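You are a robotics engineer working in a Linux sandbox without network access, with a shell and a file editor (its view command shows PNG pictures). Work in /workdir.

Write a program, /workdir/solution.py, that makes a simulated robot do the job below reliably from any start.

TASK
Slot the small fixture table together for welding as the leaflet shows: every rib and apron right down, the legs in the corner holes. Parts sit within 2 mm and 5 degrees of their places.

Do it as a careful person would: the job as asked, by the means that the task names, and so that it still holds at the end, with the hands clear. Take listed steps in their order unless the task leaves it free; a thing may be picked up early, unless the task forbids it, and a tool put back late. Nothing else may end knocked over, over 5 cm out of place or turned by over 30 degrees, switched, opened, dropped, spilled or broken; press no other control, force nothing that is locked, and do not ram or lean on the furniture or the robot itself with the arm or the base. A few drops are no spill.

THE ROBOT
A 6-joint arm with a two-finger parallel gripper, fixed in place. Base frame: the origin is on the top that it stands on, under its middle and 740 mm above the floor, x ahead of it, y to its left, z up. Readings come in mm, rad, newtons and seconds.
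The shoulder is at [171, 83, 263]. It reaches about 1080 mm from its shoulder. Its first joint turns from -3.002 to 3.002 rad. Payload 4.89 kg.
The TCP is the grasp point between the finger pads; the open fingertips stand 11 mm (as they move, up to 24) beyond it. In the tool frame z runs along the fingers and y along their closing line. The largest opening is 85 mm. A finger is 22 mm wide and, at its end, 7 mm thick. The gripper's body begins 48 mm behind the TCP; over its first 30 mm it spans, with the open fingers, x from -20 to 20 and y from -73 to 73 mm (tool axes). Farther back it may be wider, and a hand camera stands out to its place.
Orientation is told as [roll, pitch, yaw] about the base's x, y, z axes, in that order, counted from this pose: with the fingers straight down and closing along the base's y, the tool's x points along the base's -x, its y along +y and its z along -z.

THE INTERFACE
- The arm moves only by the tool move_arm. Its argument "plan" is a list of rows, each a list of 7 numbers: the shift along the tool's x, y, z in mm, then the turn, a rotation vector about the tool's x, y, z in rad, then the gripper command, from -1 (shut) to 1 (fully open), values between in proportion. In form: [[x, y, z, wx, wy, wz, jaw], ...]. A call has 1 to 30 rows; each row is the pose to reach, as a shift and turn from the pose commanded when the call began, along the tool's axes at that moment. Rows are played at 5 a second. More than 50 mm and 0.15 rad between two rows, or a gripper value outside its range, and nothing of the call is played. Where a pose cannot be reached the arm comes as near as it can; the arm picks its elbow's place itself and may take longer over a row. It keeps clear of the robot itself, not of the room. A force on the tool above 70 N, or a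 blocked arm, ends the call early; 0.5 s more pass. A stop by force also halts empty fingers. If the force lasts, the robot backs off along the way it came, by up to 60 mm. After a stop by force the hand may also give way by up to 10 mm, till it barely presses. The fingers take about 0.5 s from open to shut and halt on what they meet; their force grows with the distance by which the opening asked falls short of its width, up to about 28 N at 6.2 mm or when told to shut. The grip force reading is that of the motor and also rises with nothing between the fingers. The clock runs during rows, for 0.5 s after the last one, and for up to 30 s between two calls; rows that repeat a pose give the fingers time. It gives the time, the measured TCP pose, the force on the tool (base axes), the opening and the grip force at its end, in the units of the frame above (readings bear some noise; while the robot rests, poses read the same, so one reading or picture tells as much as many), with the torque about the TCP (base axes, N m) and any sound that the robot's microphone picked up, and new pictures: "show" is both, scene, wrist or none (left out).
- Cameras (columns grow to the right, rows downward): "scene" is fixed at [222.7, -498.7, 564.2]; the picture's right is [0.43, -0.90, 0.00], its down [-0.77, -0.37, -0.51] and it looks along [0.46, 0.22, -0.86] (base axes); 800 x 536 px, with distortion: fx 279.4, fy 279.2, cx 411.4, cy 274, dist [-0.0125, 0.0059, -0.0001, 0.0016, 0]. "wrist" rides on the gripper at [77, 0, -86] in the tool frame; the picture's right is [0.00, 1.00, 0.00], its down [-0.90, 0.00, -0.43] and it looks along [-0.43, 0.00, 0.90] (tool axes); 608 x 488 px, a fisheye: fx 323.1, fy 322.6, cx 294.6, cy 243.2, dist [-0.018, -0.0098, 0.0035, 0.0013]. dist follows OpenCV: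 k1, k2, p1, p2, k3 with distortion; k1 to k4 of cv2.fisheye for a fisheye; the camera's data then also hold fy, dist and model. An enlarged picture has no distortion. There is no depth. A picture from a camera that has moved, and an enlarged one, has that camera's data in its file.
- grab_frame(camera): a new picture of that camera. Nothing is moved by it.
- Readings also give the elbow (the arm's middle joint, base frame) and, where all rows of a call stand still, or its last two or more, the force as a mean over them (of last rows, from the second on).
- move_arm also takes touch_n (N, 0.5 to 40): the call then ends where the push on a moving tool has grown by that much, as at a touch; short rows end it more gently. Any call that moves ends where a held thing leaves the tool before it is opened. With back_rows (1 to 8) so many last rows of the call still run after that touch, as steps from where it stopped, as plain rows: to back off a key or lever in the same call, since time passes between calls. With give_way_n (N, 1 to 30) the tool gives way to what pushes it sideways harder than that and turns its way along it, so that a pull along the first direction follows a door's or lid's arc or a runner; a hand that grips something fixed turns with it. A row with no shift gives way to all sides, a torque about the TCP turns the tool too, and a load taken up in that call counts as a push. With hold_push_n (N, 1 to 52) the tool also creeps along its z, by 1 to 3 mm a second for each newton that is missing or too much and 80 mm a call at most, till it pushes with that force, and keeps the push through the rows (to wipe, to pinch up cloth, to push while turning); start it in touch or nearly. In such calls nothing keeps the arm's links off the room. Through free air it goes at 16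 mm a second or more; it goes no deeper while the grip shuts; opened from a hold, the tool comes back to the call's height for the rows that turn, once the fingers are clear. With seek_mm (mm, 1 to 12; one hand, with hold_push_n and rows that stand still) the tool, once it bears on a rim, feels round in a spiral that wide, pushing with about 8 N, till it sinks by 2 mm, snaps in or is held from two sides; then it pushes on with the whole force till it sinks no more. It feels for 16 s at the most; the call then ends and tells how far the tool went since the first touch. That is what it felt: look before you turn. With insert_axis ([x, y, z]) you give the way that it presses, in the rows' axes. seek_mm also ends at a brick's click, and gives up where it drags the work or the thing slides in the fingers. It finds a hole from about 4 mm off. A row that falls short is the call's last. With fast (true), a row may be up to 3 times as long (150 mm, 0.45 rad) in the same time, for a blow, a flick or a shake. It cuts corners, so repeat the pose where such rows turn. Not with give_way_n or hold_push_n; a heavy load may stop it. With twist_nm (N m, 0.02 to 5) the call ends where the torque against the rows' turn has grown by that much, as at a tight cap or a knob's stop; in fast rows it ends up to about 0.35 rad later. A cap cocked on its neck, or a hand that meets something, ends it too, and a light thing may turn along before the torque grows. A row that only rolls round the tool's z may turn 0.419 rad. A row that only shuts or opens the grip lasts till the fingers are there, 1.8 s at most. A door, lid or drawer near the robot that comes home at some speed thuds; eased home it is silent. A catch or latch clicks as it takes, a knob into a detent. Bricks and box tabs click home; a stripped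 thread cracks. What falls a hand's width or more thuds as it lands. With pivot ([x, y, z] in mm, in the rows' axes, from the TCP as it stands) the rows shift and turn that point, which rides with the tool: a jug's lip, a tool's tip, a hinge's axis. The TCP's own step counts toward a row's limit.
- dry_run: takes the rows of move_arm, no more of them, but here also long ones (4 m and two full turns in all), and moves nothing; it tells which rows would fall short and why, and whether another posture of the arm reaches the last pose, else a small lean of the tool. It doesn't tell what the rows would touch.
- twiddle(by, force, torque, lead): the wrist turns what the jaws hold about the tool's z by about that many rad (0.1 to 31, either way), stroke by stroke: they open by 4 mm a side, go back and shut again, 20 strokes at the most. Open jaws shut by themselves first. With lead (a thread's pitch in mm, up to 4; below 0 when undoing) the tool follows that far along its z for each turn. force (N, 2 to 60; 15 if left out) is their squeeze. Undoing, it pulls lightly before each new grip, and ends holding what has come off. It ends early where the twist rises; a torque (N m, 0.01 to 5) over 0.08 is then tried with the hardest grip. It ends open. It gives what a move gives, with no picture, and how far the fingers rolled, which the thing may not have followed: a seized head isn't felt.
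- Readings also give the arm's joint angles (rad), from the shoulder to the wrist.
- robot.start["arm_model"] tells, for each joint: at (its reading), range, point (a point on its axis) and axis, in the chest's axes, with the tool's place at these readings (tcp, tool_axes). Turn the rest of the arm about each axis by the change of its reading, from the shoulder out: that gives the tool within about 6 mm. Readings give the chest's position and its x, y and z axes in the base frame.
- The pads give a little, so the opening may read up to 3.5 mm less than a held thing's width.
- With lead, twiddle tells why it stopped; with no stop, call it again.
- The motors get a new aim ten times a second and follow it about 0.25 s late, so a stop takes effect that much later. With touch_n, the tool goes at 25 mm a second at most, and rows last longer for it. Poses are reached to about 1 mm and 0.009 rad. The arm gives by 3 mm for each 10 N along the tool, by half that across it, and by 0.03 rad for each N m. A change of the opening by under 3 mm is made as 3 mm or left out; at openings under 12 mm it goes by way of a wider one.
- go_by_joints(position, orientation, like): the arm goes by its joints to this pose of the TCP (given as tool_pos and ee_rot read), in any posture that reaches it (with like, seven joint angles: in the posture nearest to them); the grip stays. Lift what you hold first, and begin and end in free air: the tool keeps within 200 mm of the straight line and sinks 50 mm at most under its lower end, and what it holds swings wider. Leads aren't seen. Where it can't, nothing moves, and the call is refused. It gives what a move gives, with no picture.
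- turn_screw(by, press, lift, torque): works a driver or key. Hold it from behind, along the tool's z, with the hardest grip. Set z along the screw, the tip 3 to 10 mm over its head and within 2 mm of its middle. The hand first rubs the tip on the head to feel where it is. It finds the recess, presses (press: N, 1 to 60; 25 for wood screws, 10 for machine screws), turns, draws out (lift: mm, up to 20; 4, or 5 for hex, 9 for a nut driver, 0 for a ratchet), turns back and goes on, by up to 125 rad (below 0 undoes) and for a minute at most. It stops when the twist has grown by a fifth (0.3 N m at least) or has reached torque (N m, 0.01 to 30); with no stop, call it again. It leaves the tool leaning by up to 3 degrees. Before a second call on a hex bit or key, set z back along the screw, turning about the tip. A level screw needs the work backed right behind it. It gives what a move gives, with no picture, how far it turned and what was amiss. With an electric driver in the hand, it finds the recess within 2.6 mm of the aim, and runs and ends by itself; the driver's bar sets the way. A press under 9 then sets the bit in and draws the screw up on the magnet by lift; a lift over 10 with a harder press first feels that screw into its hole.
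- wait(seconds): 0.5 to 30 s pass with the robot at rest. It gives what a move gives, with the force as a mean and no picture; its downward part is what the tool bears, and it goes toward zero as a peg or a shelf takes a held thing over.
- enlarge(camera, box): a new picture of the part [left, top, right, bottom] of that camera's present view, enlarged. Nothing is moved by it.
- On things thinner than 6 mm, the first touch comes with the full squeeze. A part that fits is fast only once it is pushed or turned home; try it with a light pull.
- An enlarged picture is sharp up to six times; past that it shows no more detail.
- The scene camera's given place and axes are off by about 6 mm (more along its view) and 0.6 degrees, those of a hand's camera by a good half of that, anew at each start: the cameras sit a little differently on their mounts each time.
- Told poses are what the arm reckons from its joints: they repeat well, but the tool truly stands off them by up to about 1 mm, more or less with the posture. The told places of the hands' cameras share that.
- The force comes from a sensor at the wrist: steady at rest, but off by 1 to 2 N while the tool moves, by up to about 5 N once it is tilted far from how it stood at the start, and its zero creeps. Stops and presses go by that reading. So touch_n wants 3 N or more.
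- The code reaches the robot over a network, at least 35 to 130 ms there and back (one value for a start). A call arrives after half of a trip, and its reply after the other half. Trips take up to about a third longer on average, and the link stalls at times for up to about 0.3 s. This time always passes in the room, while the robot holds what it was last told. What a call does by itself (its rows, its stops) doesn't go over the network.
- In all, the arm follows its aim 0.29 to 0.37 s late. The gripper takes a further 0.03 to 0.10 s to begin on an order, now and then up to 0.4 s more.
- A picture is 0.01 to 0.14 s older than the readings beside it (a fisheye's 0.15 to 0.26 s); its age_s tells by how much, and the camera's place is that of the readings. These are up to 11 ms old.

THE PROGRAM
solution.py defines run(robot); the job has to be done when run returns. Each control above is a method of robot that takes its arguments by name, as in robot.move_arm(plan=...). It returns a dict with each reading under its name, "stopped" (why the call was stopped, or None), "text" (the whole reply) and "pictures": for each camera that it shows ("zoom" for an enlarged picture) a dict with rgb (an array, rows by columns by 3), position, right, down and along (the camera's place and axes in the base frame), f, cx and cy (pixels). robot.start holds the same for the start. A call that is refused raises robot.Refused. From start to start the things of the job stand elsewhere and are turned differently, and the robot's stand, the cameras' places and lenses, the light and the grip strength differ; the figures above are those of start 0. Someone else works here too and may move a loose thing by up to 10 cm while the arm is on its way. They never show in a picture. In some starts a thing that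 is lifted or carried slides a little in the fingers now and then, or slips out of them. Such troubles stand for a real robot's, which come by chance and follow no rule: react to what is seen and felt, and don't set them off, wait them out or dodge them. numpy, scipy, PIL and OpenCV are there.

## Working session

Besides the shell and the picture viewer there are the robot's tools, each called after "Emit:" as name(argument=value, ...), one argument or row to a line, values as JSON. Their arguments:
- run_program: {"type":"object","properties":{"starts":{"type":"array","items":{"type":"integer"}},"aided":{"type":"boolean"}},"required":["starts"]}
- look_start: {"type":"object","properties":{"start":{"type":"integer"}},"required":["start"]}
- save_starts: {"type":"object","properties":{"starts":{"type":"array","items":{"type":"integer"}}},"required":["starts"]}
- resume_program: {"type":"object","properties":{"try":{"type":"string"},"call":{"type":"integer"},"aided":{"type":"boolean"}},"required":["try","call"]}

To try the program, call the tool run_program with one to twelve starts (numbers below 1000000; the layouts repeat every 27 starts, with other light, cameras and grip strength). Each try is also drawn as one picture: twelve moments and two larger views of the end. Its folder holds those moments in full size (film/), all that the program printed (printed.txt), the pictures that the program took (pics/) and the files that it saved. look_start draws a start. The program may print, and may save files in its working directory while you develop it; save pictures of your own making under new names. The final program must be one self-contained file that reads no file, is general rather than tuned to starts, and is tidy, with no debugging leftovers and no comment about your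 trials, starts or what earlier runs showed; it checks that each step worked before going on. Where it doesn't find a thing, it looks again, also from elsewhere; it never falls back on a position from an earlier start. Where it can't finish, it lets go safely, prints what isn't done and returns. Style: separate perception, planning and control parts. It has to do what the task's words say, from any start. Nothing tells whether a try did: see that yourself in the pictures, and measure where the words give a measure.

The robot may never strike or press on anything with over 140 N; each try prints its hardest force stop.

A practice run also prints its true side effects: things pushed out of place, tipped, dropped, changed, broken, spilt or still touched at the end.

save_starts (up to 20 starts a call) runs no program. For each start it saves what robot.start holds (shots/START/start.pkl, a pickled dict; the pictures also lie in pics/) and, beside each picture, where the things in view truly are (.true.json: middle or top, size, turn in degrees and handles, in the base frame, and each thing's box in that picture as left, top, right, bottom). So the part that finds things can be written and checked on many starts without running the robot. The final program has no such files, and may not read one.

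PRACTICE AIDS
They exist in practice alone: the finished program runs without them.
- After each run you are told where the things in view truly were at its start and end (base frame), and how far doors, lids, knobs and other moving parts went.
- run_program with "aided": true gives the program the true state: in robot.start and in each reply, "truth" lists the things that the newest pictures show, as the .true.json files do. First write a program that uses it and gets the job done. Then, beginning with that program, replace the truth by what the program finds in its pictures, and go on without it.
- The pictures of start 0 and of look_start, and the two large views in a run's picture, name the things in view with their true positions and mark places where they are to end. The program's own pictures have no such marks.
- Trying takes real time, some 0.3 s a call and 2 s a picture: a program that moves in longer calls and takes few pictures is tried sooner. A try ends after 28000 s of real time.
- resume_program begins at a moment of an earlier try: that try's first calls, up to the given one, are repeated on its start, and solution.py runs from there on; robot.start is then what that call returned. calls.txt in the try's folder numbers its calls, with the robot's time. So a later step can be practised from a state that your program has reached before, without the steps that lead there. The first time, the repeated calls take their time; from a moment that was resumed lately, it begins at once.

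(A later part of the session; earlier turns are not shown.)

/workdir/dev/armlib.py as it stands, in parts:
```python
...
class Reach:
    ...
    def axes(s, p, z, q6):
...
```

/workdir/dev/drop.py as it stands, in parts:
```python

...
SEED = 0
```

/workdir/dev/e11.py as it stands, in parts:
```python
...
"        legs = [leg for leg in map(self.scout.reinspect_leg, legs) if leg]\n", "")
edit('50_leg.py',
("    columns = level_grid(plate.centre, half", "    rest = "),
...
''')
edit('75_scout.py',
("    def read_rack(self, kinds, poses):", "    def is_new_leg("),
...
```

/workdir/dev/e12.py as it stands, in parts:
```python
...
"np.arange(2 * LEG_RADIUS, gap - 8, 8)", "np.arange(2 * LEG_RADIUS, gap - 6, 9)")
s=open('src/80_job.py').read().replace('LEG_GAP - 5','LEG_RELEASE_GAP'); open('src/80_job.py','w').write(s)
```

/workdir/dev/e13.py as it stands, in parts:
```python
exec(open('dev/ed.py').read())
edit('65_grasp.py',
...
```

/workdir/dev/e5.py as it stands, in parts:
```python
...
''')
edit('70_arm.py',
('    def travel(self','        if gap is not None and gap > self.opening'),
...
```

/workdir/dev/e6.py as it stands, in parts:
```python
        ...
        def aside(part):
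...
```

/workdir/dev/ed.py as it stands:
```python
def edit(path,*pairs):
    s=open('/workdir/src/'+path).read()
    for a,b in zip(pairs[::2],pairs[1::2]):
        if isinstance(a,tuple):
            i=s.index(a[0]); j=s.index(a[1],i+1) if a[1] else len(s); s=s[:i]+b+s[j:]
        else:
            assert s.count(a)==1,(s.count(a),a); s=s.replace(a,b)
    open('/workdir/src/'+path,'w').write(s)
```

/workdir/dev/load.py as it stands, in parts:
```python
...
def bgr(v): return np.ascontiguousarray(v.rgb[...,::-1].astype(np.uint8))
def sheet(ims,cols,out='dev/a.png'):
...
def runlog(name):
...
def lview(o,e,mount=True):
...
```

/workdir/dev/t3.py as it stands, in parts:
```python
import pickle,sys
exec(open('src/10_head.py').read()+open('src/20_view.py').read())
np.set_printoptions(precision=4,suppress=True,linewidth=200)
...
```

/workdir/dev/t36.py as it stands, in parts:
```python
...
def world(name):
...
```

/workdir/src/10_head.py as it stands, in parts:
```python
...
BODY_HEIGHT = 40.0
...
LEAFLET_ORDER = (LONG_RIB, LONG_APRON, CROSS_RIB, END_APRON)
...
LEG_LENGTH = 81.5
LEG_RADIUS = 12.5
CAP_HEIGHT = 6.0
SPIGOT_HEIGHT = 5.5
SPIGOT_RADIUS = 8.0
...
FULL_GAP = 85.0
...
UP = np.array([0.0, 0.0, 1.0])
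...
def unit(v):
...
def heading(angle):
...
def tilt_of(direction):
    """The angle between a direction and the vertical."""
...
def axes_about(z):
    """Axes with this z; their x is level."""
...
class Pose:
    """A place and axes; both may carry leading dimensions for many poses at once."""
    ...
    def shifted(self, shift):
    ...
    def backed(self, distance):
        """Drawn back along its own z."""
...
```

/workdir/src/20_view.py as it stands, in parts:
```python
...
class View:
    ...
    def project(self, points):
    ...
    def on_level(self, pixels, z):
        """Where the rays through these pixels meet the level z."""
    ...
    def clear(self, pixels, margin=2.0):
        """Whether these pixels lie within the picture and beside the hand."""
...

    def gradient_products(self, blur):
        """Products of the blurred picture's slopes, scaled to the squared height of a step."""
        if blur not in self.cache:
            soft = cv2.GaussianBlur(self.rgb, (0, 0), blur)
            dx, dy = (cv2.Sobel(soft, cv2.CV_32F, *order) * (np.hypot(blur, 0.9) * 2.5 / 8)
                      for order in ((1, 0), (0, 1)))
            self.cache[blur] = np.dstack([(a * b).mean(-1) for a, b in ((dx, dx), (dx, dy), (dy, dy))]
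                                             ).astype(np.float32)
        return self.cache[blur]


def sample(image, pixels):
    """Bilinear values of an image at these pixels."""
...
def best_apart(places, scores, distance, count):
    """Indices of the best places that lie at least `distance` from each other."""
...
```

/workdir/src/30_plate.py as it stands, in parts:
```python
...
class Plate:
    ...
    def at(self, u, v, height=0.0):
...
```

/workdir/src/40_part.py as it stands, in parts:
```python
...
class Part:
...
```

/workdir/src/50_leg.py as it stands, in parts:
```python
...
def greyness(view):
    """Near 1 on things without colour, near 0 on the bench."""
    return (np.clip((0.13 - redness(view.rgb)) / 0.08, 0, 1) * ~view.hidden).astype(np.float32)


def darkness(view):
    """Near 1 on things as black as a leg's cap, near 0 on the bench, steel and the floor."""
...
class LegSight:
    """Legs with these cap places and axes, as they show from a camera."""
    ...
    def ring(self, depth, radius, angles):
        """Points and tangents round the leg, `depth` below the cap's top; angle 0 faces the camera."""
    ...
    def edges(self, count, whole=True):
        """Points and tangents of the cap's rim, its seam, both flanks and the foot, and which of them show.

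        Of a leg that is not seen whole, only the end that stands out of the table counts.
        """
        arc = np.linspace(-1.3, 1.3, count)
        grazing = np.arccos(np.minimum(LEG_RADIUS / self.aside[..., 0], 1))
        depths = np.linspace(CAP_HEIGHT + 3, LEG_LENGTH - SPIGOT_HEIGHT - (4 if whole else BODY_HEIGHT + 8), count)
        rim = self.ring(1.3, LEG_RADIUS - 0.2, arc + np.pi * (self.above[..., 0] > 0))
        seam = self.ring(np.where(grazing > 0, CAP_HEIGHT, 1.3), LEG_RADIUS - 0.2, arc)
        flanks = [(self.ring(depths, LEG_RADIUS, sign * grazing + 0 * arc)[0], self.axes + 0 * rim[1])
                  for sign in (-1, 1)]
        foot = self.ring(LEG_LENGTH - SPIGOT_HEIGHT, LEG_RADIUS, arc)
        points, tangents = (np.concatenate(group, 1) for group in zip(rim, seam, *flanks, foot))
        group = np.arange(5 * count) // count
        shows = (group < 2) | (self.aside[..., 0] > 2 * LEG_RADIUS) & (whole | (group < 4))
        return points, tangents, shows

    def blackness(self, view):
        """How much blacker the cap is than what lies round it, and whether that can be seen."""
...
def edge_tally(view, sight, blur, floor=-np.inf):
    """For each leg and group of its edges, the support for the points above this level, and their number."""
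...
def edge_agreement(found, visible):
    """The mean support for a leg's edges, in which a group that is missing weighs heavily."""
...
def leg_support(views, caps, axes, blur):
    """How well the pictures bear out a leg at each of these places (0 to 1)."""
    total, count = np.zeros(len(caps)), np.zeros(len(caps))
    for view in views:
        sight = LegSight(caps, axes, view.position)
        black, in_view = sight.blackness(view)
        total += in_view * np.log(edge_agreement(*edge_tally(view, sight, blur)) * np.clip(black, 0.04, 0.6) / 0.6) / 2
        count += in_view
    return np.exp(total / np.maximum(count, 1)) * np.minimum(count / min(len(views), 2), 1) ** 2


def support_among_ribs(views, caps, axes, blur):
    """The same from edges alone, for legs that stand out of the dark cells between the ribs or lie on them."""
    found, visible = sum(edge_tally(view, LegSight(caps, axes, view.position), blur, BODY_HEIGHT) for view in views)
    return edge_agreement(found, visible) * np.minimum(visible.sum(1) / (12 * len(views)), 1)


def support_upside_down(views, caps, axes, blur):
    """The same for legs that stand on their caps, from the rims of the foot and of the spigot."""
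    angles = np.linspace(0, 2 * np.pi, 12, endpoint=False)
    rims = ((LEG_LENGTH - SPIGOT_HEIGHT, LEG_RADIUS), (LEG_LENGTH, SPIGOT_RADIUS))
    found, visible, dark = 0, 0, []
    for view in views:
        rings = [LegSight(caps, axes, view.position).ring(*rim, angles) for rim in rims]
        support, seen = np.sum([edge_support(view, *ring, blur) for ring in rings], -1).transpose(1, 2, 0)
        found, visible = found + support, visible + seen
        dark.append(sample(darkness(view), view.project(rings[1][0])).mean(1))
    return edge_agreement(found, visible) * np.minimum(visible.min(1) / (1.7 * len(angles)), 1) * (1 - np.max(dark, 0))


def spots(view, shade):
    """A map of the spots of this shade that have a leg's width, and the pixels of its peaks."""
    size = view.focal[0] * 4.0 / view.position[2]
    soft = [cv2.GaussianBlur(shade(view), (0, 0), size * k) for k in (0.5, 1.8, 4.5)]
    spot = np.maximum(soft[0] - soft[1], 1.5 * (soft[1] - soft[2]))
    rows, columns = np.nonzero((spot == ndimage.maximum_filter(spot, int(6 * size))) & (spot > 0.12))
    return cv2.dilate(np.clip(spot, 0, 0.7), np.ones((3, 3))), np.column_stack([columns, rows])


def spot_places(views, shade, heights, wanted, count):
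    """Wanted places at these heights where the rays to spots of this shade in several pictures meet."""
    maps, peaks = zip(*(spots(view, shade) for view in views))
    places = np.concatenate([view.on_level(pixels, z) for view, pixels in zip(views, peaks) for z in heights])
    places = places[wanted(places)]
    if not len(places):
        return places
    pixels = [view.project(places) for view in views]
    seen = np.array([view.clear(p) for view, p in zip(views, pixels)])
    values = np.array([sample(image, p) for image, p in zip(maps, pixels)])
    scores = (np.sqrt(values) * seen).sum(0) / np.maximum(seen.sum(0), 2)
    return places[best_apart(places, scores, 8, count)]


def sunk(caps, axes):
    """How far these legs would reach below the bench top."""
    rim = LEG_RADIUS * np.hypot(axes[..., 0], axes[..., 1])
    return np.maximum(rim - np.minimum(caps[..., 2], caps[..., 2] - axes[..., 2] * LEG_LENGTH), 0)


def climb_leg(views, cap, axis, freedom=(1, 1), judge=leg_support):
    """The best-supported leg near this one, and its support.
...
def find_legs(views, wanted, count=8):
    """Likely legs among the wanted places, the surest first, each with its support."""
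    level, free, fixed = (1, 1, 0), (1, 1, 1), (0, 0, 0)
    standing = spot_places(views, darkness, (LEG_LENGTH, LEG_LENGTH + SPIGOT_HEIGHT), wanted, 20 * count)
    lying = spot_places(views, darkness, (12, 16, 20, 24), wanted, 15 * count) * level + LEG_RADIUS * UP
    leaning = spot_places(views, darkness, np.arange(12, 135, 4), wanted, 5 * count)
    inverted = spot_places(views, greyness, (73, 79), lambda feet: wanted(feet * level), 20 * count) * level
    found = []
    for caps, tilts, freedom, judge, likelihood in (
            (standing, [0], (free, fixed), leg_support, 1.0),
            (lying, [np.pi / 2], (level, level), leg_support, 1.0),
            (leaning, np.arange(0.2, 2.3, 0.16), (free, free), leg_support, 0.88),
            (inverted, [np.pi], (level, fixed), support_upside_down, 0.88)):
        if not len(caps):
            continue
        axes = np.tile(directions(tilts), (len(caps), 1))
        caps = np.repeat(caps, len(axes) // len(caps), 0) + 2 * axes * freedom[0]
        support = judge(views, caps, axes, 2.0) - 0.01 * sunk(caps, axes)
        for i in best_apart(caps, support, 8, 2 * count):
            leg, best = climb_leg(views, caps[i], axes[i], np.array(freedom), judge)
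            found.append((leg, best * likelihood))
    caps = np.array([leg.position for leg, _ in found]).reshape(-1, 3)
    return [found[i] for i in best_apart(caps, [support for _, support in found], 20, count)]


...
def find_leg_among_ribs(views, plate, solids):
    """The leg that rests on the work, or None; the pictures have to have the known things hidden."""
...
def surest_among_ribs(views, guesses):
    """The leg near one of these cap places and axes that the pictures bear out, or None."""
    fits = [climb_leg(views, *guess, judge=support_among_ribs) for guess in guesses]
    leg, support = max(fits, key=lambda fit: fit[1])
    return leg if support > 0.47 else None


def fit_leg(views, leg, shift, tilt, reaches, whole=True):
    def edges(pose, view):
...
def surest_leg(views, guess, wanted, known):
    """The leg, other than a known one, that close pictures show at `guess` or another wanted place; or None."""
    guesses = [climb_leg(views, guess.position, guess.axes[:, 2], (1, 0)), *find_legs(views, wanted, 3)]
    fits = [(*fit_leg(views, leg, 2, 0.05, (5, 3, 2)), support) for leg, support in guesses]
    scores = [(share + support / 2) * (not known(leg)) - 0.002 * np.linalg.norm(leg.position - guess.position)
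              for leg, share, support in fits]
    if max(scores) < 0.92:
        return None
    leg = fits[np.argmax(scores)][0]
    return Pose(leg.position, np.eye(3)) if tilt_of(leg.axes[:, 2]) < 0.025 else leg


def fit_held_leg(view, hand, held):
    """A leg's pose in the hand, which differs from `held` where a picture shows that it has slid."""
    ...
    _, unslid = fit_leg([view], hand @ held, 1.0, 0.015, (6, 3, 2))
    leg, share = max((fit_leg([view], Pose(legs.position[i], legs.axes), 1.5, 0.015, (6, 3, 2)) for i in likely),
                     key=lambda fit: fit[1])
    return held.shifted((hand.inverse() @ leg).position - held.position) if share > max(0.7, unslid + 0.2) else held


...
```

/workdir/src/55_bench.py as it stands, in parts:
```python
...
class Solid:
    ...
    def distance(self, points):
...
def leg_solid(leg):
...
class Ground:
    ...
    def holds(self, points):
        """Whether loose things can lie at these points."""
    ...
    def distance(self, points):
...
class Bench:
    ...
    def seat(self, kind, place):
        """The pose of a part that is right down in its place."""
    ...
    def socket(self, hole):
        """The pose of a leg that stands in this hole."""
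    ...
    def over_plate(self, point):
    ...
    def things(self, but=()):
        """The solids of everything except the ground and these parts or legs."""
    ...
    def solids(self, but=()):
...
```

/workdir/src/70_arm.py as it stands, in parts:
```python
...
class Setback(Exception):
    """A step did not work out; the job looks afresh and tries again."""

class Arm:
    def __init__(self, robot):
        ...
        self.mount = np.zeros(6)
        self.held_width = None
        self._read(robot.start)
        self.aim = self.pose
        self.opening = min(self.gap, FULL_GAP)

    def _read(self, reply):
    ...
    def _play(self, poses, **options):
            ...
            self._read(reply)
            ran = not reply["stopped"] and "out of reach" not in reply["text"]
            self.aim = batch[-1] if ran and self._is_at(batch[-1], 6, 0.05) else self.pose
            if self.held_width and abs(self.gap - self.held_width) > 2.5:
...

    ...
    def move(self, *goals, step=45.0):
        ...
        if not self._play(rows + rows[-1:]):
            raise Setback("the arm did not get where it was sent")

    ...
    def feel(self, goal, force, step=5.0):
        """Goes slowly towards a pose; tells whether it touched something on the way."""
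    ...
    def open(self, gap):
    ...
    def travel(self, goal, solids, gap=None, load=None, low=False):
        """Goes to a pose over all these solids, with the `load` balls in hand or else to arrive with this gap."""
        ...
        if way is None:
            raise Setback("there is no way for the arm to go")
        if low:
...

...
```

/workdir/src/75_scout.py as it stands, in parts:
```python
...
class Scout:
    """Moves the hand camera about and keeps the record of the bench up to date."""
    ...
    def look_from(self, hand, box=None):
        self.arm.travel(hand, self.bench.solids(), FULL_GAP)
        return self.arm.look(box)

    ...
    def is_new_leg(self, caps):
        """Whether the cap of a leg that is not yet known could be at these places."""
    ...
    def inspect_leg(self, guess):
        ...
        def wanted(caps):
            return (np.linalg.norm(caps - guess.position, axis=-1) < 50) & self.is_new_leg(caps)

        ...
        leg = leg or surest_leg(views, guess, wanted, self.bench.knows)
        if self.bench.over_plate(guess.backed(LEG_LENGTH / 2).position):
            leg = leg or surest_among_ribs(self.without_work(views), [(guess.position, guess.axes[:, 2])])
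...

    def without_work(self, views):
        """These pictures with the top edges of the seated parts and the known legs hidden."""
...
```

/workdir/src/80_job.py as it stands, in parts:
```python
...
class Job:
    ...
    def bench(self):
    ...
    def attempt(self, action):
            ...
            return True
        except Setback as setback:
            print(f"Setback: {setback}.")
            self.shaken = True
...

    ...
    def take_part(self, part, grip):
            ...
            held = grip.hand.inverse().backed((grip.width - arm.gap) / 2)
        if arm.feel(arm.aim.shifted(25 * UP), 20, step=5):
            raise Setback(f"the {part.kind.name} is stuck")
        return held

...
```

View /workdir/dev/a.png

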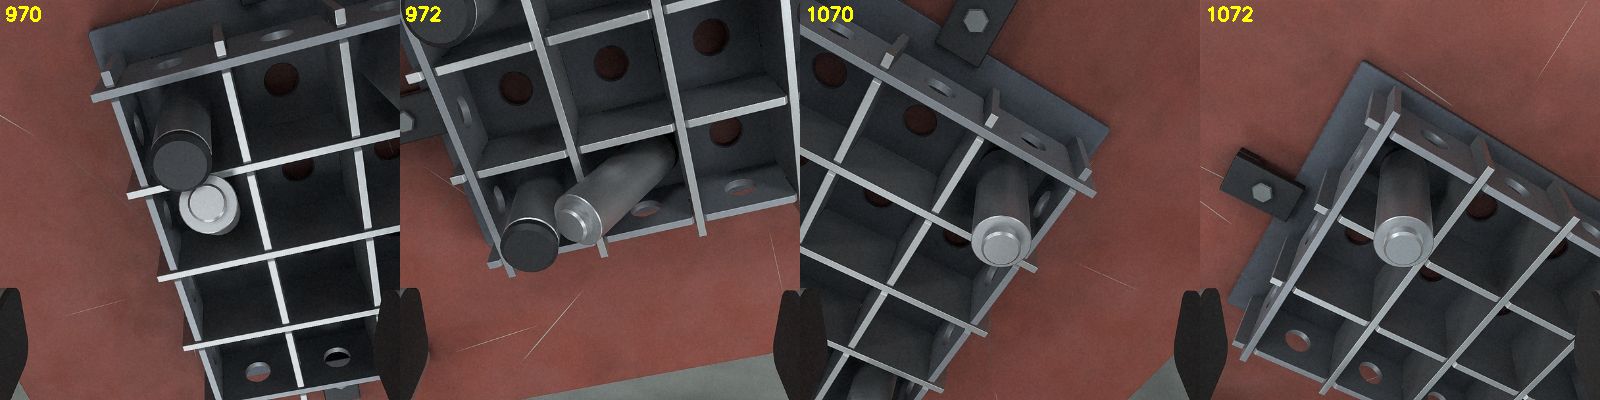

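```bash
cd /workdir; cat > dev/t48.py <<'E'
__name__='x'; exec(open('dev/t36.py').read())
def test(V,leg): 
    l,s=climb_leg(V,leg.backed(LEG_LENGTH-2).position,-leg.axes[:,2],(1,0),support_upside_down); return round(float(s),2),l.position.round()
S=[]
for nm in sorted(glob.glob('runs/0[12][3890]_start*')):
    if not os.path.exists(nm+'/out.pkl'): continue
    o=runlog(nm[5:]); E=[e for e in o['log'] if e['call']=='enlarge' and 'check_leg' in e['tag']][-6:]; r=[]
    for a,b in zip(E[::2],E[1::2]):
        V=[lview(o,a),lview(o,b)]
        for t in a.get('truth',[]):
            if t['name']=='table leg' and t.get('tilt',0)<3 and abs(t['centre'][2]-41)<1:
                r.append(test(V,Pose(np.array(t['centre'])+41*UP,np.eye(3)))[0])
    if r: S.append((max(r),nm[5:]))
print(sorted(S)[::-1][:8])
o=runlog('020_start119')
for n in (1016,1024,1070,1124,1232): print(n,test([at(o,n),at(o,n+2)],Pose(np.array([*[t for t in o['log'][n-1]['truth'] if t.get('tilt',0)>170][0]['centre'][:2],87.5]),np.eye(3))))
for n,c,a in ((970,[373,-455,80.],[-.19,-.38,.91]),(997,[372.5,-455.2,80.9],[-.2,-.39,.9]),(423,[361.8,-455,77.9],[-.16,-.55,.82]),(446,[360.8,-455.3,76],[-.25,-.58,.77])): print(n,test([at(o,n),at(o,n+2)],Pose(np.array(c),axes_about(unit(a)))))
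E
python dev/t48.py
```

```text
[(0.3, '013_start32'), (0.26, '020_start109'), (0.26, '019_start109'), (0.26, '018_start104'), (0.23, '013_start33'), (0.21, '020_start118'), (0.21, '019_start106'), (0.21, '018_start105')]
1016 (0.79, array([ 374., -316.,    5.]))
1024 (0.79, array([ 374., -316.,    6.]))
1070 (0.74, array([ 379., -325.,    5.]))
1124 (0.74, array([ 376., -323.,    5.]))
1232 (0.77, array([ 378., -325.,    6.]))
970 (0.49, array([ 388., -423.,    5.]))
997 (0.45, array([ 389., -422.,    5.]))
423 (0.58, array([ 375., -410.,   10.]))
446 (0.42, array([ 382., -408.,   14.]))
```

```bash
cd /workdir; cp src/50_leg.py /tmp/50_leg_A.py; cat > dev/e14.py <<'E'
exec(open('dev/ed.py').read())
edit('50_leg.py',
("        Of a leg that is not seen whole, only", "        points, tangents = (np.concatenate(group, 1)"),
'''        Of a leg that is not seen whole, only the end that stands out of the table counts. Of one whose foot
        faces the camera, the far rims of the foot and the spigot take the place of the cap's edges.
        """
        arc = np.linspace(-1.3, 1.3, count)
        grazing = np.arccos(np.minimum(LEG_RADIUS / self.aside[..., 0], 1))
        depths = np.linspace(CAP_HEIGHT + 3, LEG_LENGTH - SPIGOT_HEIGHT - (4 if whole else BODY_HEIGHT + 8), count)
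        rim = self.ring(1.3, LEG_RADIUS - 0.2, arc + np.pi * (self.above[..., 0] > 0))
        seam = self.ring(np.where(grazing > 0, CAP_HEIGHT, 1.3), LEG_RADIUS - 0.2, arc)
        if (foot_first := -self.above - LEG_LENGTH > 0.7 * self.aside).any():
            rim = np.where(foot_first, self.ring(LEG_LENGTH - SPIGOT_HEIGHT, LEG_RADIUS, arc + np.pi), rim)
            seam = np.where(foot_first, self.ring(LEG_LENGTH, SPIGOT_RADIUS, 2 * arc + np.pi), seam)
        flanks = [(self.ring(depths, LEG_RADIUS, sign * grazing + 0 * arc)[0], self.axes + 0 * rim[1])
                  for sign in (-1, 1)]
        foot = self.ring(LEG_LENGTH - SPIGOT_HEIGHT, LEG_RADIUS, arc)
''',
("def support_upside_down(", "def spots("), "",
"support_upside_down, 0.88", "support_among_ribs, 0.88",
("    fits = [climb_leg(views, *guess, judge=support_among_ribs)", "    leg, support = max(fits"),
'''    guesses = [*guesses, *((cap - (LEG_LENGTH - 2) * axis, -axis) for cap, axis in guesses)]
    fits = [climb_leg(views, *guess, judge=support_among_ribs) for guess in guesses]
''',
'''    leg, share = max((fit_leg([view], Pose(legs.position[i], legs.axes), 1.5, 0.015, (6, 3, 2)) for i in likely),
                     key=lambda fit: fit[1])
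''','''    leg, share = max((fit_leg([view], Pose(legs.position[i], legs.axes), 1.5, 0.015, (6, 3, 2)) for i in likely),
                     key=lambda fit: fit[1], default=(None, 0))
''')
E
python dev/e14.py; python dev/t44.py | sed 's/np.float64//g; s/array//g' | cut -c1-250; cat > dev/t49.py <<'E'
__name__='x'; exec(open('dev/t36.py').read())
o,R,B=world('020_start119'); B.parts=[]; B.legs=[]
for k in LEAFLET_ORDER:
    for p in k.places: B.seated[p]=Part(k,B.seat(k,p))
sc=Scout.__new__(Scout); sc.bench=B
def both(V,c,a): return [(l.position.round(),l.axes[:,2].round(2),round(float(s),2)) for l,s in (climb_leg(V,*g,judge=support_among_ribs) for g in ((c,a),(c-79.5*a,-a)))]
for n,c,a in ((280,[362,-453.6,74.9],[-.18,-.58,.8]),(423,[361.8,-455,77.9],[-.16,-.55,.82]),(502,[386.9,-453,74.5],[.21,-.57,.8]),(871,[360.3,-460.2,101.6],[-.24,-.41,.88]),(970,[373,-455,80.],[-.19,-.38,.91]),(1070,[379,-325,87.5],[0,0,1.]),(606,[380,-475,82.],[0,0,1.]),(719,[280,-475,82.],[0,0,1.])):
    if n==871: B.set_legs={h:B.socket(h) for h in ((-75,50),(-75,-50))}
    if n==606: B.set_legs={}
    print(n,both(sc.without_work([at(o,n),at(o,n+2)]),np.array(c,float),unit(a)))
for n in (274,417,496,626,865,964):
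    B.set_legs={h:B.socket(h) for h in ((-75,-50),(-75,50))[:(n>600)+(n>720)]}
    t=time.time(); V=sc.without_work([at(o,n+k) for k in (0,2,4)]); l=find_leg_among_ribs(V,B.plate,B.things()); print(n,l and (l.backed(40.75).position.round(),np.degrees(tilt_of(l.axes[:,2])).round(),support_among_ribs(V,l.position[None],l.axes[None,:,2],1.0)),time.time()-t)
E
python dev/t49.py | sed 's/np.float64//g; s/array//g'
```

```text
(289, 291, 293) [(([ 311., -682.,    0.]), (-1.0), (0.56)), (([ 336., -484.,  131.]), (-0.7), (0.44)), (([ 355., -394.,   12.]), (0.0), (0.42)), (([ 257., -468.,   12.]), (0.0), (0.42)), (([ 377., -468.,  132.]), (-0.3), (0.42)), (([ 310., -431.,   7
  fit [ 310.5996 -683.1597   -0.4395] [-0.007  -0.0106 -0.9999] 0.7584541062801933
(323, 325, 327) [(([ 311., -681.,    0.]), (-1.0), (0.55)), (([ 246., -465.,   12.]), (0.0), (0.39)), (([ 245., -410.,   12.]), (0.0), (0.39)), (([ 246., -584.,   12.]), (0.0), (0.39)), (([ 260., -586.,   39.]), (0.1), (0.38)), (([ 245., -534.,   12.
  fit [ 310.8233 -683.6965    0.3411] [ 0.0013 -0.0223 -0.9998] 0.865546218487395
(330, 332, 334, 336, 338) [(([ 492., -821.,   82.]), (1.0), (0.7)), (([ 499., -730.,   82.]), (1.0), (0.66)), (([ 492., -905.,   83.]), (1.0), (0.66)), (([ 311., -682.,    0.]), (-1.0), (0.56)), (([ 500., -732.,    0.]), (-1.0), (0.53)), (([ 493., -9
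  fit [ 312.1715 -682.4409   -0.3195] [ 0.0066 -0.0031 -1.    ] 0.7928571428571428
(356, 358, 360, 362, 364, 366) [(([ 492., -821.,   82.]), (1.0), (0.71)), (([ 499., -732.,   82.]), (1.0), (0.71)), (([ 493., -906.,   83.]), (1.0), (0.66)), (([ 266., -636.,   94.]), (-0.5), (0.56)), (([ 314., -540.,  130.]), (0.4), (0.54)), (([ 499
(378, 380) [(([ 311., -682.,    0.]), (-1.0), (0.58)), (([ 265., -578.,   24.]), (-0.7), (0.4)), (([ 256., -607.,   12.]), (0.0), (0.35)), (([ 273., -585.,   64.]), (0.5), (0.34)), (([ 330., -620.,   46.]), (-0.4), (0.33)), (([ 289., -589.,   12.]), 
  fit [ 311.168  -682.4994    0.3249] [-0.     -0.0013 -1.    ] 0.7894736842105263
[(([ 441., -784.,   88.]), (1.0), (0.78)), (([ 492., -821.,   82.]), (1.0), (0.69)), (([ 500., -730.,   83.]), (1.0), (0.67)), (([ 493., -905.,   82.]), (1.0), (0.66)), (([ 493., -907.,    0.]), (-1.0), (0.53)), (([ 500., -731.,    0.]), (-1.0), (0.5
(([-18.3099,  -0.    , -42.5712]), ([ 516.9443, -306.5983,   12.5   ]), ([ 0.8304, -0.5572,  0.    ])) 3.0485095977783203
280 [(([ 361., -455.,   77.]), ([-0.23, -0.59,  0.78]), 0.49), (([ 378., -408.,   13.]), ([ 0.21,  0.58, -0.78]), 0.45)]
423 [(([ 361., -455.,   78.]), ([-0.16, -0.57,  0.8 ]), 0.57), (([ 373., -413.,   11.]), ([ 0.15,  0.51, -0.84]), 0.65)]
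502 [(([ 385., -455.,   78.]), ([ 0.3 , -0.59,  0.75]), 0.43), (([ 379., -409.,   11.]), ([-0.08,  0.56, -0.82]), 0.76)]
871 [(([ 364., -460.,  106.]), ([-0.23, -0.43,  0.87]), 0.21), (([ 383., -427.,   30.]), ([ 0.02,  0.47, -0.89]), 0.33)]
970 [(([ 373., -455.,   80.]), ([-0.2 , -0.37,  0.91]), 0.7), (([ 388., -425.,    7.]), ([ 0.19,  0.37, -0.91]), 0.79)]
1070 [(([ 380., -326.,   84.]), ([ 0.03, -0.05,  1.  ]), 0.64), (([ 378., -326.,    6.]), ([-0.03, -0.01, -1.  ]), 0.78)]
606 [(([ 379., -475.,   82.]), ([ 0.01, -0.01,  1.  ]), 0.71), (([ 381., -477.,    5.]), ([ 0.03, -0.05, -1.  ]), 0.45)]
719 [(([ 279., -475.,   82.]), ([0.01, 0.02, 1.  ]), 0.68), (([ 283., -475.,    4.]), ([ 0.06,  0.  , -1.  ]), 0.4)]
274 (([ 368., -434.,   44.]), (147.0), ([0.7294])) 18.376551866531372
417 (([ 369., -433.,   45.]), (146.0), ([0.7033])) 17.813016653060913
496 (([ 382., -433.,   44.]), (148.0), ([0.6399])) 17.2060284614563
626 (([ 378., -439.,   44.]), (156.0), ([0.4794])) 16.251399993896484
865 (([ 376., -435.,   47.]), (150.0), ([0.5797])) 14.063896179199219
964 (([ 379., -441.,   43.]), (159.0), ([0.7067])) 14.488732814788818
```

```bash
cd /workdir; cat > dev/e15.py <<'E'
exec(open('dev/ed.py').read())
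edit('50_leg.py',
'"""The same from edges alone, for legs that stand out of the dark cells between the ribs or lie on them."""',
'"""The same from the edges above the ribs\' height alone, for caps that are hidden or have dark cells round them."""',
"support_among_ribs, 0.88", "support_among_ribs, 0.8",
("    scores = [(share + support / 2)", "    if max(scores) < 0.92"),
'''    scores = [(share + support / 2) * (not known(leg)) - 0.002 * np.linalg.norm(middle_of(leg) - middle_of(guess))
              for leg, share, support in fits]
''',
"def sunk(caps, axes):", '''def middle_of(leg):
    return leg.backed(LEG_LENGTH / 2).position


def sunk(caps, axes):''',
'"""The leg near one of these cap places and axes that the pictures bear out, or None."""',
'"""The leg, either way round, that the pictures bear out near one of these cap places and axes; or None."""')
s=open('src/50_leg.py').read().replace('support_among_ribs','support_from_edges'); open('src/50_leg.py','w').write(s)
edit('75_scout.py',
"(np.linalg.norm(caps - guess.position, axis=-1) < 50) & self.is_new_leg(caps)", "(leg_solid(guess).distance(caps) < 38) & self.is_new_leg(caps)",
"self.bench.over_plate(guess.backed(LEG_LENGTH / 2).position)", "self.bench.over_plate(middle_of(guess))",
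'''        self.arm.travel(hand, self.bench.solids(), FULL_GAP)
''','''        """A picture from this hand pose, or from as near to it as the arm gets."""
        with contextlib.suppress(OutOfReach):
            self.arm.travel(hand, self.bench.solids(), FULL_GAP)
''')
edit('70_arm.py',
"class Arm:", '''class OutOfReach(Setback):
    """The arm cannot get to a pose, though it has touched nothing."""


class Arm:''',
"        self.held_width = None\n        self._read(robot.start)", "        self.held_width = None\n        self.stopped = False\n        self._read(robot.start)",
'''            ran = not reply["stopped"] and "out of reach" not in reply["text"]
''','''            self.stopped = bool(reply["stopped"])
            ran = not self.stopped and "out of reach" not in reply["text"]
''',
'raise Setback("the arm did not get where it was sent")', 'raise Setback("the arm was stopped") if self.stopped else OutOfReach("the arm fell short of a pose")',
'raise Setback("there is no way for the arm to go")', 'raise OutOfReach("there is no way for the arm to go")')
edit('80_job.py',
'''        if arm.feel(arm.aim.shifted(25 * UP), 20, step=5):
''','''        lifted = arm.aim.shifted(25 * UP)
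        if arm.feel(lifted, 20) and arm.feel(lifted, 15):  # the first stop may only be the grip's own strain easing
''',
"        except Setback as setback:\n            print(", "        except (Setback, ValueError) as setback:  # a fit with nothing to go on raises the latter\n            print(")
E
python dev/e15.py; sed -i 's/support_among_ribs/support_from_edges/g' dev/t49.py; python dev/t49.py | sed 's/np.float64//g; s/array//g' | tail -3; awk 'length>120{print FILENAME":"FNR": "$0}' src/*.py; cat > dev/t50.py <<'E'
__name__='x'; exec(open('dev/t36.py').read())
# regression: close inspections in recent runs against the truth
bad=0;n=0
for nm in sorted(glob.glob('runs/020_start1[01]*')):
    o,R,B=world(nm[5:]); B.legs=[]; B.parts=[]; sc=Scout.__new__(Scout); sc.bench=B
    E=[e for e in o['log'] if e['call']=='enlarge' and ('get_bearings/add_legs' in e['tag'] or 'advance_leg/reinspect' in e['tag'])]
    for a,b in list(zip(E[::2],E[1::2]))[:7]:
        V=[lview(o,a),lview(o,b)]; aim=V[0].position+240*V[0].axes[:,2]
        T=[t for t in a['truth'] if t['name']=='table leg']
        if not T: continue
        t=min(T,key=lambda t:np.linalg.norm(np.array(t['centre'])-aim))
        if t.get('tilt',0)>3 or B.over_plate(np.array(t['centre'])): continue
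        true=Pose(np.array(t['centre'])+40.75*UP,np.eye(3))
        for guess in (true,Pose(true.position*[1,1,0],axes_about(-UP))):
            l=surest_leg(V,guess,lambda c:(leg_solid(guess).distance(c)<38)&sc.is_new_leg(c),B.knows); n+=1
            if l is None or np.linalg.norm(l.position-true.position)>2.5: bad+=1; print(nm,a['n'],guess.position,true.position,l and l.position)
print(n,bad)
E
python dev/t50.py
```

```text
626 (([ 378., -439.,   44.]), (156.0), ([0.4794])) 14.964885711669922
865 (([ 376., -435.,   47.]), (150.0), ([0.5797])) 14.459755897521973
964 (([ 379., -441.,   43.]), (159.0), ([0.7067])) 13.466246366500854
runs/020_start112 39 [ 490.   -951.     81.75] [ 490.   -951.     81.75] [ 489.4333 -949.725    79.2255]
runs/020_start112 39 [ 490. -951.    0.] [ 490.   -951.     81.75] [ 489.4333 -949.725    79.2255]
runs/020_start112 45 [ 411.   -950.     81.75] [ 411.   -950.     81.75] [ 410.4217 -948.0438   80.2299]
runs/020_start112 45 [ 411. -950.    0.] [ 411.   -950.     81.75] [ 410.4216 -948.0437   80.2301]
runs/020_start112 320 [ 411.   -950.     81.75] [ 411.   -950.     81.75] [ 410.2402 -948.0816   80.1296]
runs/020_start112 320 [ 411. -950.    0.] [ 411.   -950.     81.75] [ 410.24   -948.0817   80.1295]
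runs/020_start114 43 [ 487.   -592.     81.75] [ 487.   -592.     81.75] None
runs/020_start114 43 [ 487. -592.    0.] [ 487.   -592.     81.75] None
runs/020_start114 47 [ 487.   -592.     81.75] [ 487.   -592.     81.75] None
runs/020_start114 47 [ 487. -592.    0.] [ 487.   -592.     81.75] None
runs/020_start114 51 [ 487.   -592.     81.75] [ 487.   -592.     81.75] None
runs/020_start114 51 [ 487. -592.    0.] [ 487.   -592.     81.75] None
runs/020_start114 55 [ 487.   -592.     81.75] [ 487.   -592.     81.75] None
runs/020_start114 55 [ 487. -592.    0.] [ 487.   -592.     81.75] None
runs/020_start117 43 [ 417.   -667.     81.75] [ 417.   -667.     81.75] None
runs/020_start117 43 [ 417. -667.    0.] [ 417.   -667.     81.75] None
118 16
```

```bash
cd /workdir; awk '$1<75' runs/020_start114/trace.txt | grep -E "surest_leg|find_legs" | cut -c1-330; awk '$1<60' runs/020_start117/trace.txt | grep -E "surest_leg|find_legs" | cut -c1-330
```

```text
  29    71 find_legs ((P[ 472.  -827.3   83.7], 0.66), (P[ 488.1 -591.5   83. ], 0.61), (P[ 483.7 -647.    82.4], 0.59), (P[ 326.  -500.4   10.2], 0.44), (P[ 315.4 -260.9   40.2], 0.43), (P[ 390.6 -314.4  108.6], 0.42), (P[ 389.2 -438.2  130.4], 0.40), (P[ 325.  -740.    12.5], 0.40))
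  33    88 surest_leg P[ 472.  -827.3   83.7] -> P[ 471.8 -827.2   81.6] [0. 0. 1.] [1.1s]
  37    97 surest_leg P[ 488.1 -591.5   83. ] -> P[ 487.2 -591.7   81.5] [0. 0. 1.] [1.0s]
  41   106 surest_leg P[ 483.7 -647.    82.4] -> P[ 483.1 -647.4   81.5] [0. 0. 1.] [1.1s]
  45   115 surest_leg P[ 326.  -500.4   10.2] -> None None [1.2s]
  49   125 surest_leg P[ 315.4 -260.9   40.2] -> None None [1.1s]
  53   134 surest_leg P[ 390.6 -314.4  108.6] -> None None [0.9s]
  57   142 surest_leg P[ 389.2 -438.2  130.4] -> None None [0.9s]
  61   153 surest_leg P[ 325.  -740.    12.5] -> None None [1.1s]
  69   177 find_legs ((P[ 331.9 -616.9   12.5], 0.41), (P[ 255.  -571.4   12.5], 0.37), (P[ 303.4 -474.6   12.5], 0.35), (P[ 328.9 -498.9   12.5], 0.34), (P[ 401.8 -571.4   11.6], 0.33), (P[ 287.3 -397.2   91.4], 0.33), (P[ 303.1 -521.9   12.5], 0.32), (P[ 352.3 -474.3   13.3], 0.31))
  73   187 surest_leg P[ 255.  -571.4   12.5] -> None None [1.1s]
  29    70 find_legs ((P[ 415.6 -667.1   83.4], 0.70), (P[ 517.7 -875.6   83.5], 0.68), (P[ 514.9 -754.8   81.5], 0.61), (P[  30.  -291.5   92.4], 0.58), (P[ 474.6 -990.3   12.5], 0.52), (P[ 276.4 -596.2   12.5], 0.50), (P[ 330.2 -618.4   12.5], 0.47), (P[ 315.1 -261.1   47.1], 0.44))
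  33    86 surest_leg P[ 415.6 -667.1   83.4] -> P[ 415.8 -667.9   81.9] [0. 0. 1.] [1.1s]
  37    98 surest_leg P[ 517.7 -875.6   83.5] -> P[ 516.9 -875.7   80.9] [0. 0. 1.] [1.1s]
  41   106 surest_leg P[ 514.9 -754.8   81.5] -> P[ 514.7 -754.5   81.7] [0. 0. 1.] [1.0s]
  45   118 surest_leg P[  30.  -291.5   92.4] -> None None [1.0s]
  52   142 surest_leg P[ 474.6 -990.3   12.5] -> P[ 471.5 -992.1   10.9] [ 0.22 -0.98 -0.  ] [1.1s]
```

```bash
cd /workdir; awk '$1>=69 && $1<260' runs/020_start114/trace.txt | grep -E "surest_leg.*-> P|find_legs|plan_seat" | cut -c1-200|head -14; cat > dev/t51.py <<'E'
__name__='x'; exec(open('dev/t36.py').read())
o,R,B=world('020_start114'); sc=Scout.__new__(Scout); sc.bench=B; B.legs=[]
t=[t for e in o['log'][:30] if 'truth' in e for t in e['truth'] if t['name']=='table leg' and t['centre'][2]<20][0]; print(t)
ims=[]
for v in B.views:
    p=v.project(np.array(t['centre'])); 
    if v.clear(p,-30) if False else (0<p[0]<608 and 0<p[1]<488):
        x,y=p.astype(int); im=np.hstack([bgr(v)]); d=cv2.cvtColor((darkness(v)*255).astype(np.uint8),8)
        for i in (im,d): ims.append(cv2.resize(cv2.copyMakeBorder(i,70,70,70,70,0)[y:y+140,x:x+140],(280,280)))
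sheet(ims,6)
for s in (1,-1):
    a=s*heading(np.radians(t['yaw']+90)); print(a,climb_leg(B.views,np.array(t['centre'])+40.75*a,a,np.array([(1,1,0),(1,1,0)]))[1])
c=spot_places(B.views,darkness,(12,16,20,24),sc.is_new_leg,120); print(c[np.linalg.norm(c-t['centre'],axis=1)<60], B.ground.holds(np.array([[417,-990,0.],[417,-915,0]])))
E
python dev/t51.py
```

```text
  69   177 find_legs ((P[ 331.9 -616.9   12.5], 0.41), (P[ 255.  -571.4   12.5], 0.37), (P[ 303.4 -474.6   12.5], 0.35), (P[ 328.9 -498.9   12.5], 0.34), (P[ 401.8 -571.4   11.6], 0.33), (P[ 287.3 -39
 108   263 find_legs ((P[ 472.8 -827.3   82.5], 0.65), (P[ 487.7 -591.    83.4], 0.61), (P[ 483.9 -647.    82.3], 0.60), (P[ 414.4 -991.1   12.5], 0.50), (P[ 307.9 -471.1   12.5], 0.48), (P[ 321.2 -22
 112   280 surest_leg P[ 414.4 -991.1   12.5] -> P[ 412.2 -992.2   11.8] [-0.11 -0.99  0.  ] [1.1s]
 112   280 plan_seating Move(cost 0.00 w4 P[ 354.7 -499.2   46. ]) [0.1s]
 134   338 surest_leg P[ 412.2 -992.2   11.8] -> P[ 412.1 -992.    12.1] [-0.11 -0.99  0.  ] [1.0s]
 134   338 plan_seating Move(cost 0.00 w4 P[ 304.7 -499.2   46. ]) [0.1s]
 153   382 plan_seating Move(cost 0.00 w4 P[ 404.7 -499.3   46. ]) [0.1s]
 173   430 plan_seating Move(cost 0.00 w4 P[ 254.7 -499.2   46. ]) [0.1s]
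 190   470 plan_seating Move(cost 0.00 w4 P[ 329.7 -499.2   46. ]) [0.0s]
 214   532 surest_leg P[ 412.1 -992.    12.1] -> P[ 412.2 -991.9   11.9] [-0.11 -0.99  0.  ] [1.0s]
 214   532 plan_seating Move(cost 0.00 w4 P[ 329.7 -549.2   46. ]) [0.0s]
 231   581 plan_seating Move(cost 0.00 w4 P[ 329.8 -449.2   46. ]) [0.0s]
 254   640 surest_leg P[ 412.2 -991.9   11.9] -> P[ 412.2 -992.1   11.9] [-0.11 -0.99  0.  ] [1.1s]
 254   640 plan_seating Move(cost 0.20 w4 P[ 329.6 -599.2   46. ]) [0.1s]
{'name': 'table leg', 'centre': [417.0, -953.0, 12.0], 'size': [25.0, 25.0, 82.0], 'yaw': 174.0, 'tilt': 90, 'foot_top_z': [-5.0, 30.0]}
[-0.1045 -0.9945  0.    ] 0.3837573596463894
[ 0.1045  0.9945 -0.    ] 0.26865253068914857
[] [ True  True]
```

View /workdir/dev/a.png

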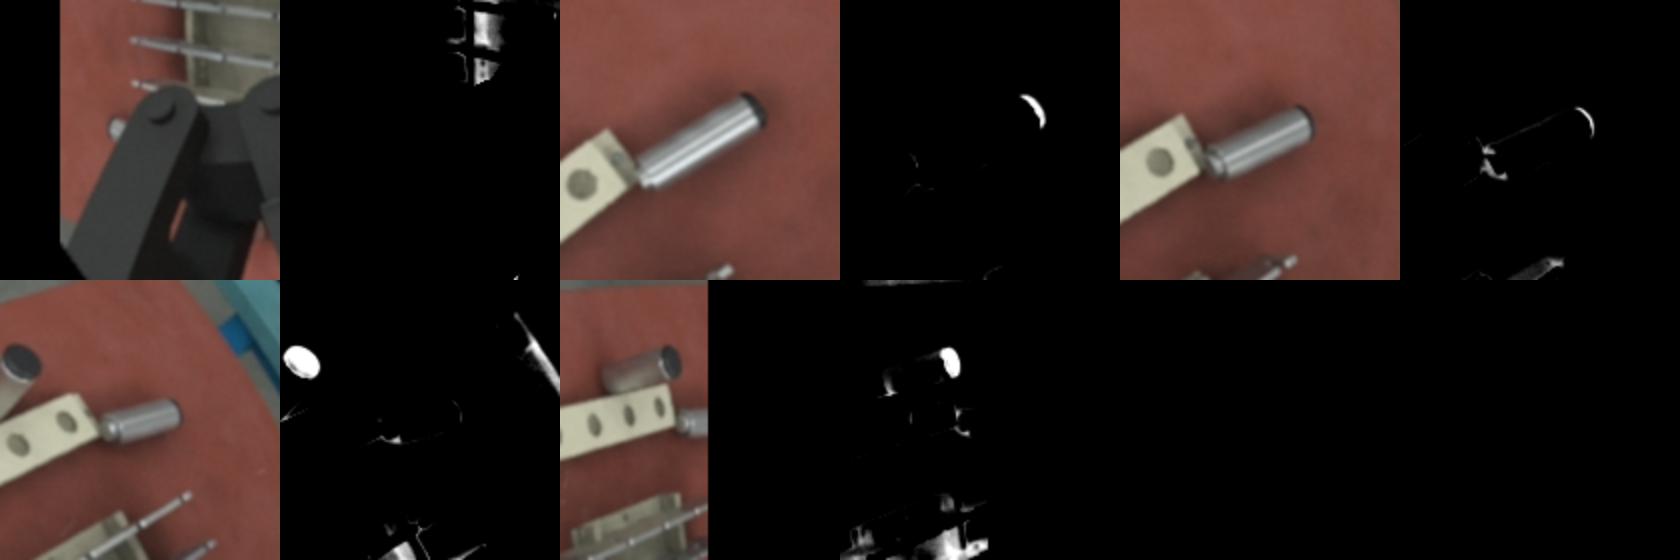

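```bash
cd /workdir; cat > dev/t52.py <<'E'
__name__='x'; exec(open('dev/t36.py').read())
import sys
if sys.argv[1]!='0':
    POW=float(sys.argv[1])
    def nearness(view,places): return np.minimum(400/np.linalg.norm(places-view.position,axis=-1),1)**POW
    def leg_support(views, caps, axes, blur):
        total, weight, count = np.zeros((3,len(caps)))
        for view in views:
            sight = LegSight(caps, axes, view.position)
            black, in_view = sight.blackness(view); w=in_view*nearness(view,caps)
            total += w * np.log(edge_agreement(*edge_tally(view, sight, blur)) * np.clip(black, 0.04, 0.6) / 0.6) / 2
            count += in_view; weight+=w
        return np.exp(total / np.maximum(weight, 1e-6)) * np.minimum(count / min(len(views), 2), 1) ** 2
    def spot_places(views, shade, heights, wanted, count):
        maps, peaks = zip(*(spots(view, shade) for view in views))
        places = np.concatenate([view.on_level(pixels, z) for view, pixels in zip(views, peaks) for z in heights])
        places = places[wanted(places)]
        if not len(places): return places
        pixels = [view.project(places) for view in views]
        seen = np.array([view.clear(p)*nearness(view,places) for view, p in zip(views, pixels)])
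        values = np.array([sample(image, p) for image, p in zip(maps, pixels)])
        scores = (np.sqrt(values) * seen).sum(0) / np.maximum(seen.sum(0), 1.2)
        return places[best_apart(places, scores, 8, count)]
out=[]
for nm in sorted(glob.glob('runs/01[789]_*')+glob.glob('runs/020_*')):
    if not os.path.exists(nm+'/out.pkl'): continue
    o,R,B=world(nm[5:]); sc=Scout.__new__(Scout); sc.bench=B; B.legs=[]
    T={str(t['centre']):t for e in o['log'][:20] if 'truth' in e for t in e['truth'] if t['name']=='table leg'}.values()
    if all(t.get('tilt',0)<5 for t in T) and len(out)%1==0 and hash(nm[-2:])%1==0 and nm[-1] not in '05': continue
    F=find_legs(B.views,sc.is_new_leg); hit=[]
    for t in T:
        k=[i for i,(l,s) in enumerate(F) if np.linalg.norm(middle_of(l)-t['centre'])<14]
        hit.append(('L' if t.get('tilt',0)>5 else '')+('%d:%.2f'%(k[0],F[k[0]][1]) if k else 'MISS'))
    junk=max([s for l,s in F if all(np.linalg.norm(middle_of(l)-t['centre'])>14 for t in T)],default=0)
    print(nm[-12:],' '.join(hit),'junk %.2f'%junk,flush=True)
E
(python dev/t52.py 0 > /tmp/a0.txt &  python dev/t52.py 3 > /tmp/a3.txt; wait); paste /tmp/a0.txt <(cut -c14- /tmp/a3.txt)
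```

```text
/017_start40 1:0.70 2:0.69 0:0.71 3:0.63 junk 0.41	1:0.71 2:0.70 0:0.71 3:0.63 junk 0.44
018_start100 1:0.69 2:0.68 0:0.78 3:0.61 junk 0.51	1:0.69 2:0.68 0:0.79 3:0.63 junk 0.51
018_start105 3:0.61 0:0.71 2:0.61 1:0.69 junk 0.43	2:0.64 0:0.71 3:0.61 1:0.69 junk 0.51
019_start100 2:0.67 1:0.70 0:0.79 3:0.63 junk 0.52	2:0.68 1:0.70 0:0.80 3:0.65 junk 0.62
019_start109 1:0.74 0:0.85 L2:0.66 3:0.66 junk 0.44	1:0.74 0:0.85 L3:0.66 2:0.67 junk 0.44
019_start110 2:0.71 0:0.85 1:0.75 3:0.70 junk 0.48	2:0.72 0:0.84 1:0.75 3:0.70 junk 0.48
020_start109 1:0.75 0:0.86 L2:0.68 3:0.66 junk 0.48	1:0.74 0:0.86 L2:0.67 3:0.67 junk 0.48
020_start113 L3:0.57 0:0.73 2:0.67 1:0.72 junk 0.55	L3:0.62 0:0.74 2:0.67 1:0.72 junk 0.49
020_start114 LMISS 0:0.66 1:0.61 2:0.59 junk 0.49	L3:0.49 0:0.67 1:0.62 2:0.59 junk 0.49
020_start115 3:0.59 2:0.61 1:0.65 0:0.68 junk 0.52	3:0.60 2:0.63 1:0.66 0:0.68 junk 0.51
020_start117 L4:0.49 2:0.68 0:0.70 1:0.70 junk 0.49	L3:0.57 0:0.70 2:0.69 1:0.70 junk 0.43
020_start120 0:0.72 1:0.71 3:0.65 2:0.67 junk 0.50	1:0.72 0:0.72 3:0.66 2:0.67 junk 0.49
```

```bash
cd /workdir; cat > dev/e16.py <<'E'
exec(open('dev/ed.py').read())
edit('20_view.py',
"    def gradient_products(", '''    def nearness(self, points):
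        """How much this picture counts for small things at these points: 1 nearby, less from afar."""
        return np.minimum(400 / np.linalg.norm(points - self.position, axis=-1), 1) ** 3

    def gradient_products(''',
".astype(np.float32)\n        return self.cache[blur]", ".astype(np.float32)\n        return self.cache[blur]")
edit('20_view.py',
("            self.cache[blur] = np.dstack(", "        return self.cache[blur]"),
'''            products = [(a * b).mean(-1) for a, b in ((dx, dx), (dx, dy), (dy, dy))]
            self.cache[blur] = np.dstack(products).astype(np.float32)
''')
edit('50_leg.py',
("    total, count = np.zeros(len(caps)), np.zeros(len(caps))", "def support_from_edges("),
'''    total, weights, count = np.zeros((3, len(caps)))
    for view in views:
        sight = LegSight(caps, axes, view.position)
        black, in_view = sight.blackness(view)
        weight = in_view * view.nearness(caps)
        total += weight * np.log(edge_agreement(*edge_tally(view, sight, blur)) * np.clip(black, 0.04, 0.6) / 0.6) / 2
        weights += weight
        count += in_view
    return np.exp(total / np.maximum(weights, 1e-6)) * np.minimum(count / min(len(views), 2), 1) ** 2


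''',
"    seen = np.array([view.clear(p) for view, p in zip(views, pixels)])", "    weights = np.array([view.clear(p) * view.nearness(places) for view, p in zip(views, pixels)])",
"(np.sqrt(values) * seen).sum(0) / np.maximum(seen.sum(0), 2)", "(np.sqrt(values) * weights).sum(0) / np.maximum(weights.sum(0), 1.2)")
E
python dev/e16.py; cat src/*.py dev/main.py dev/drop.py > solution.py; sed -i 's/^DROP = .*/DROP = dict(part=0.1, leg=0.6, most=3)/' solution.py
```

```text
(no output)
```

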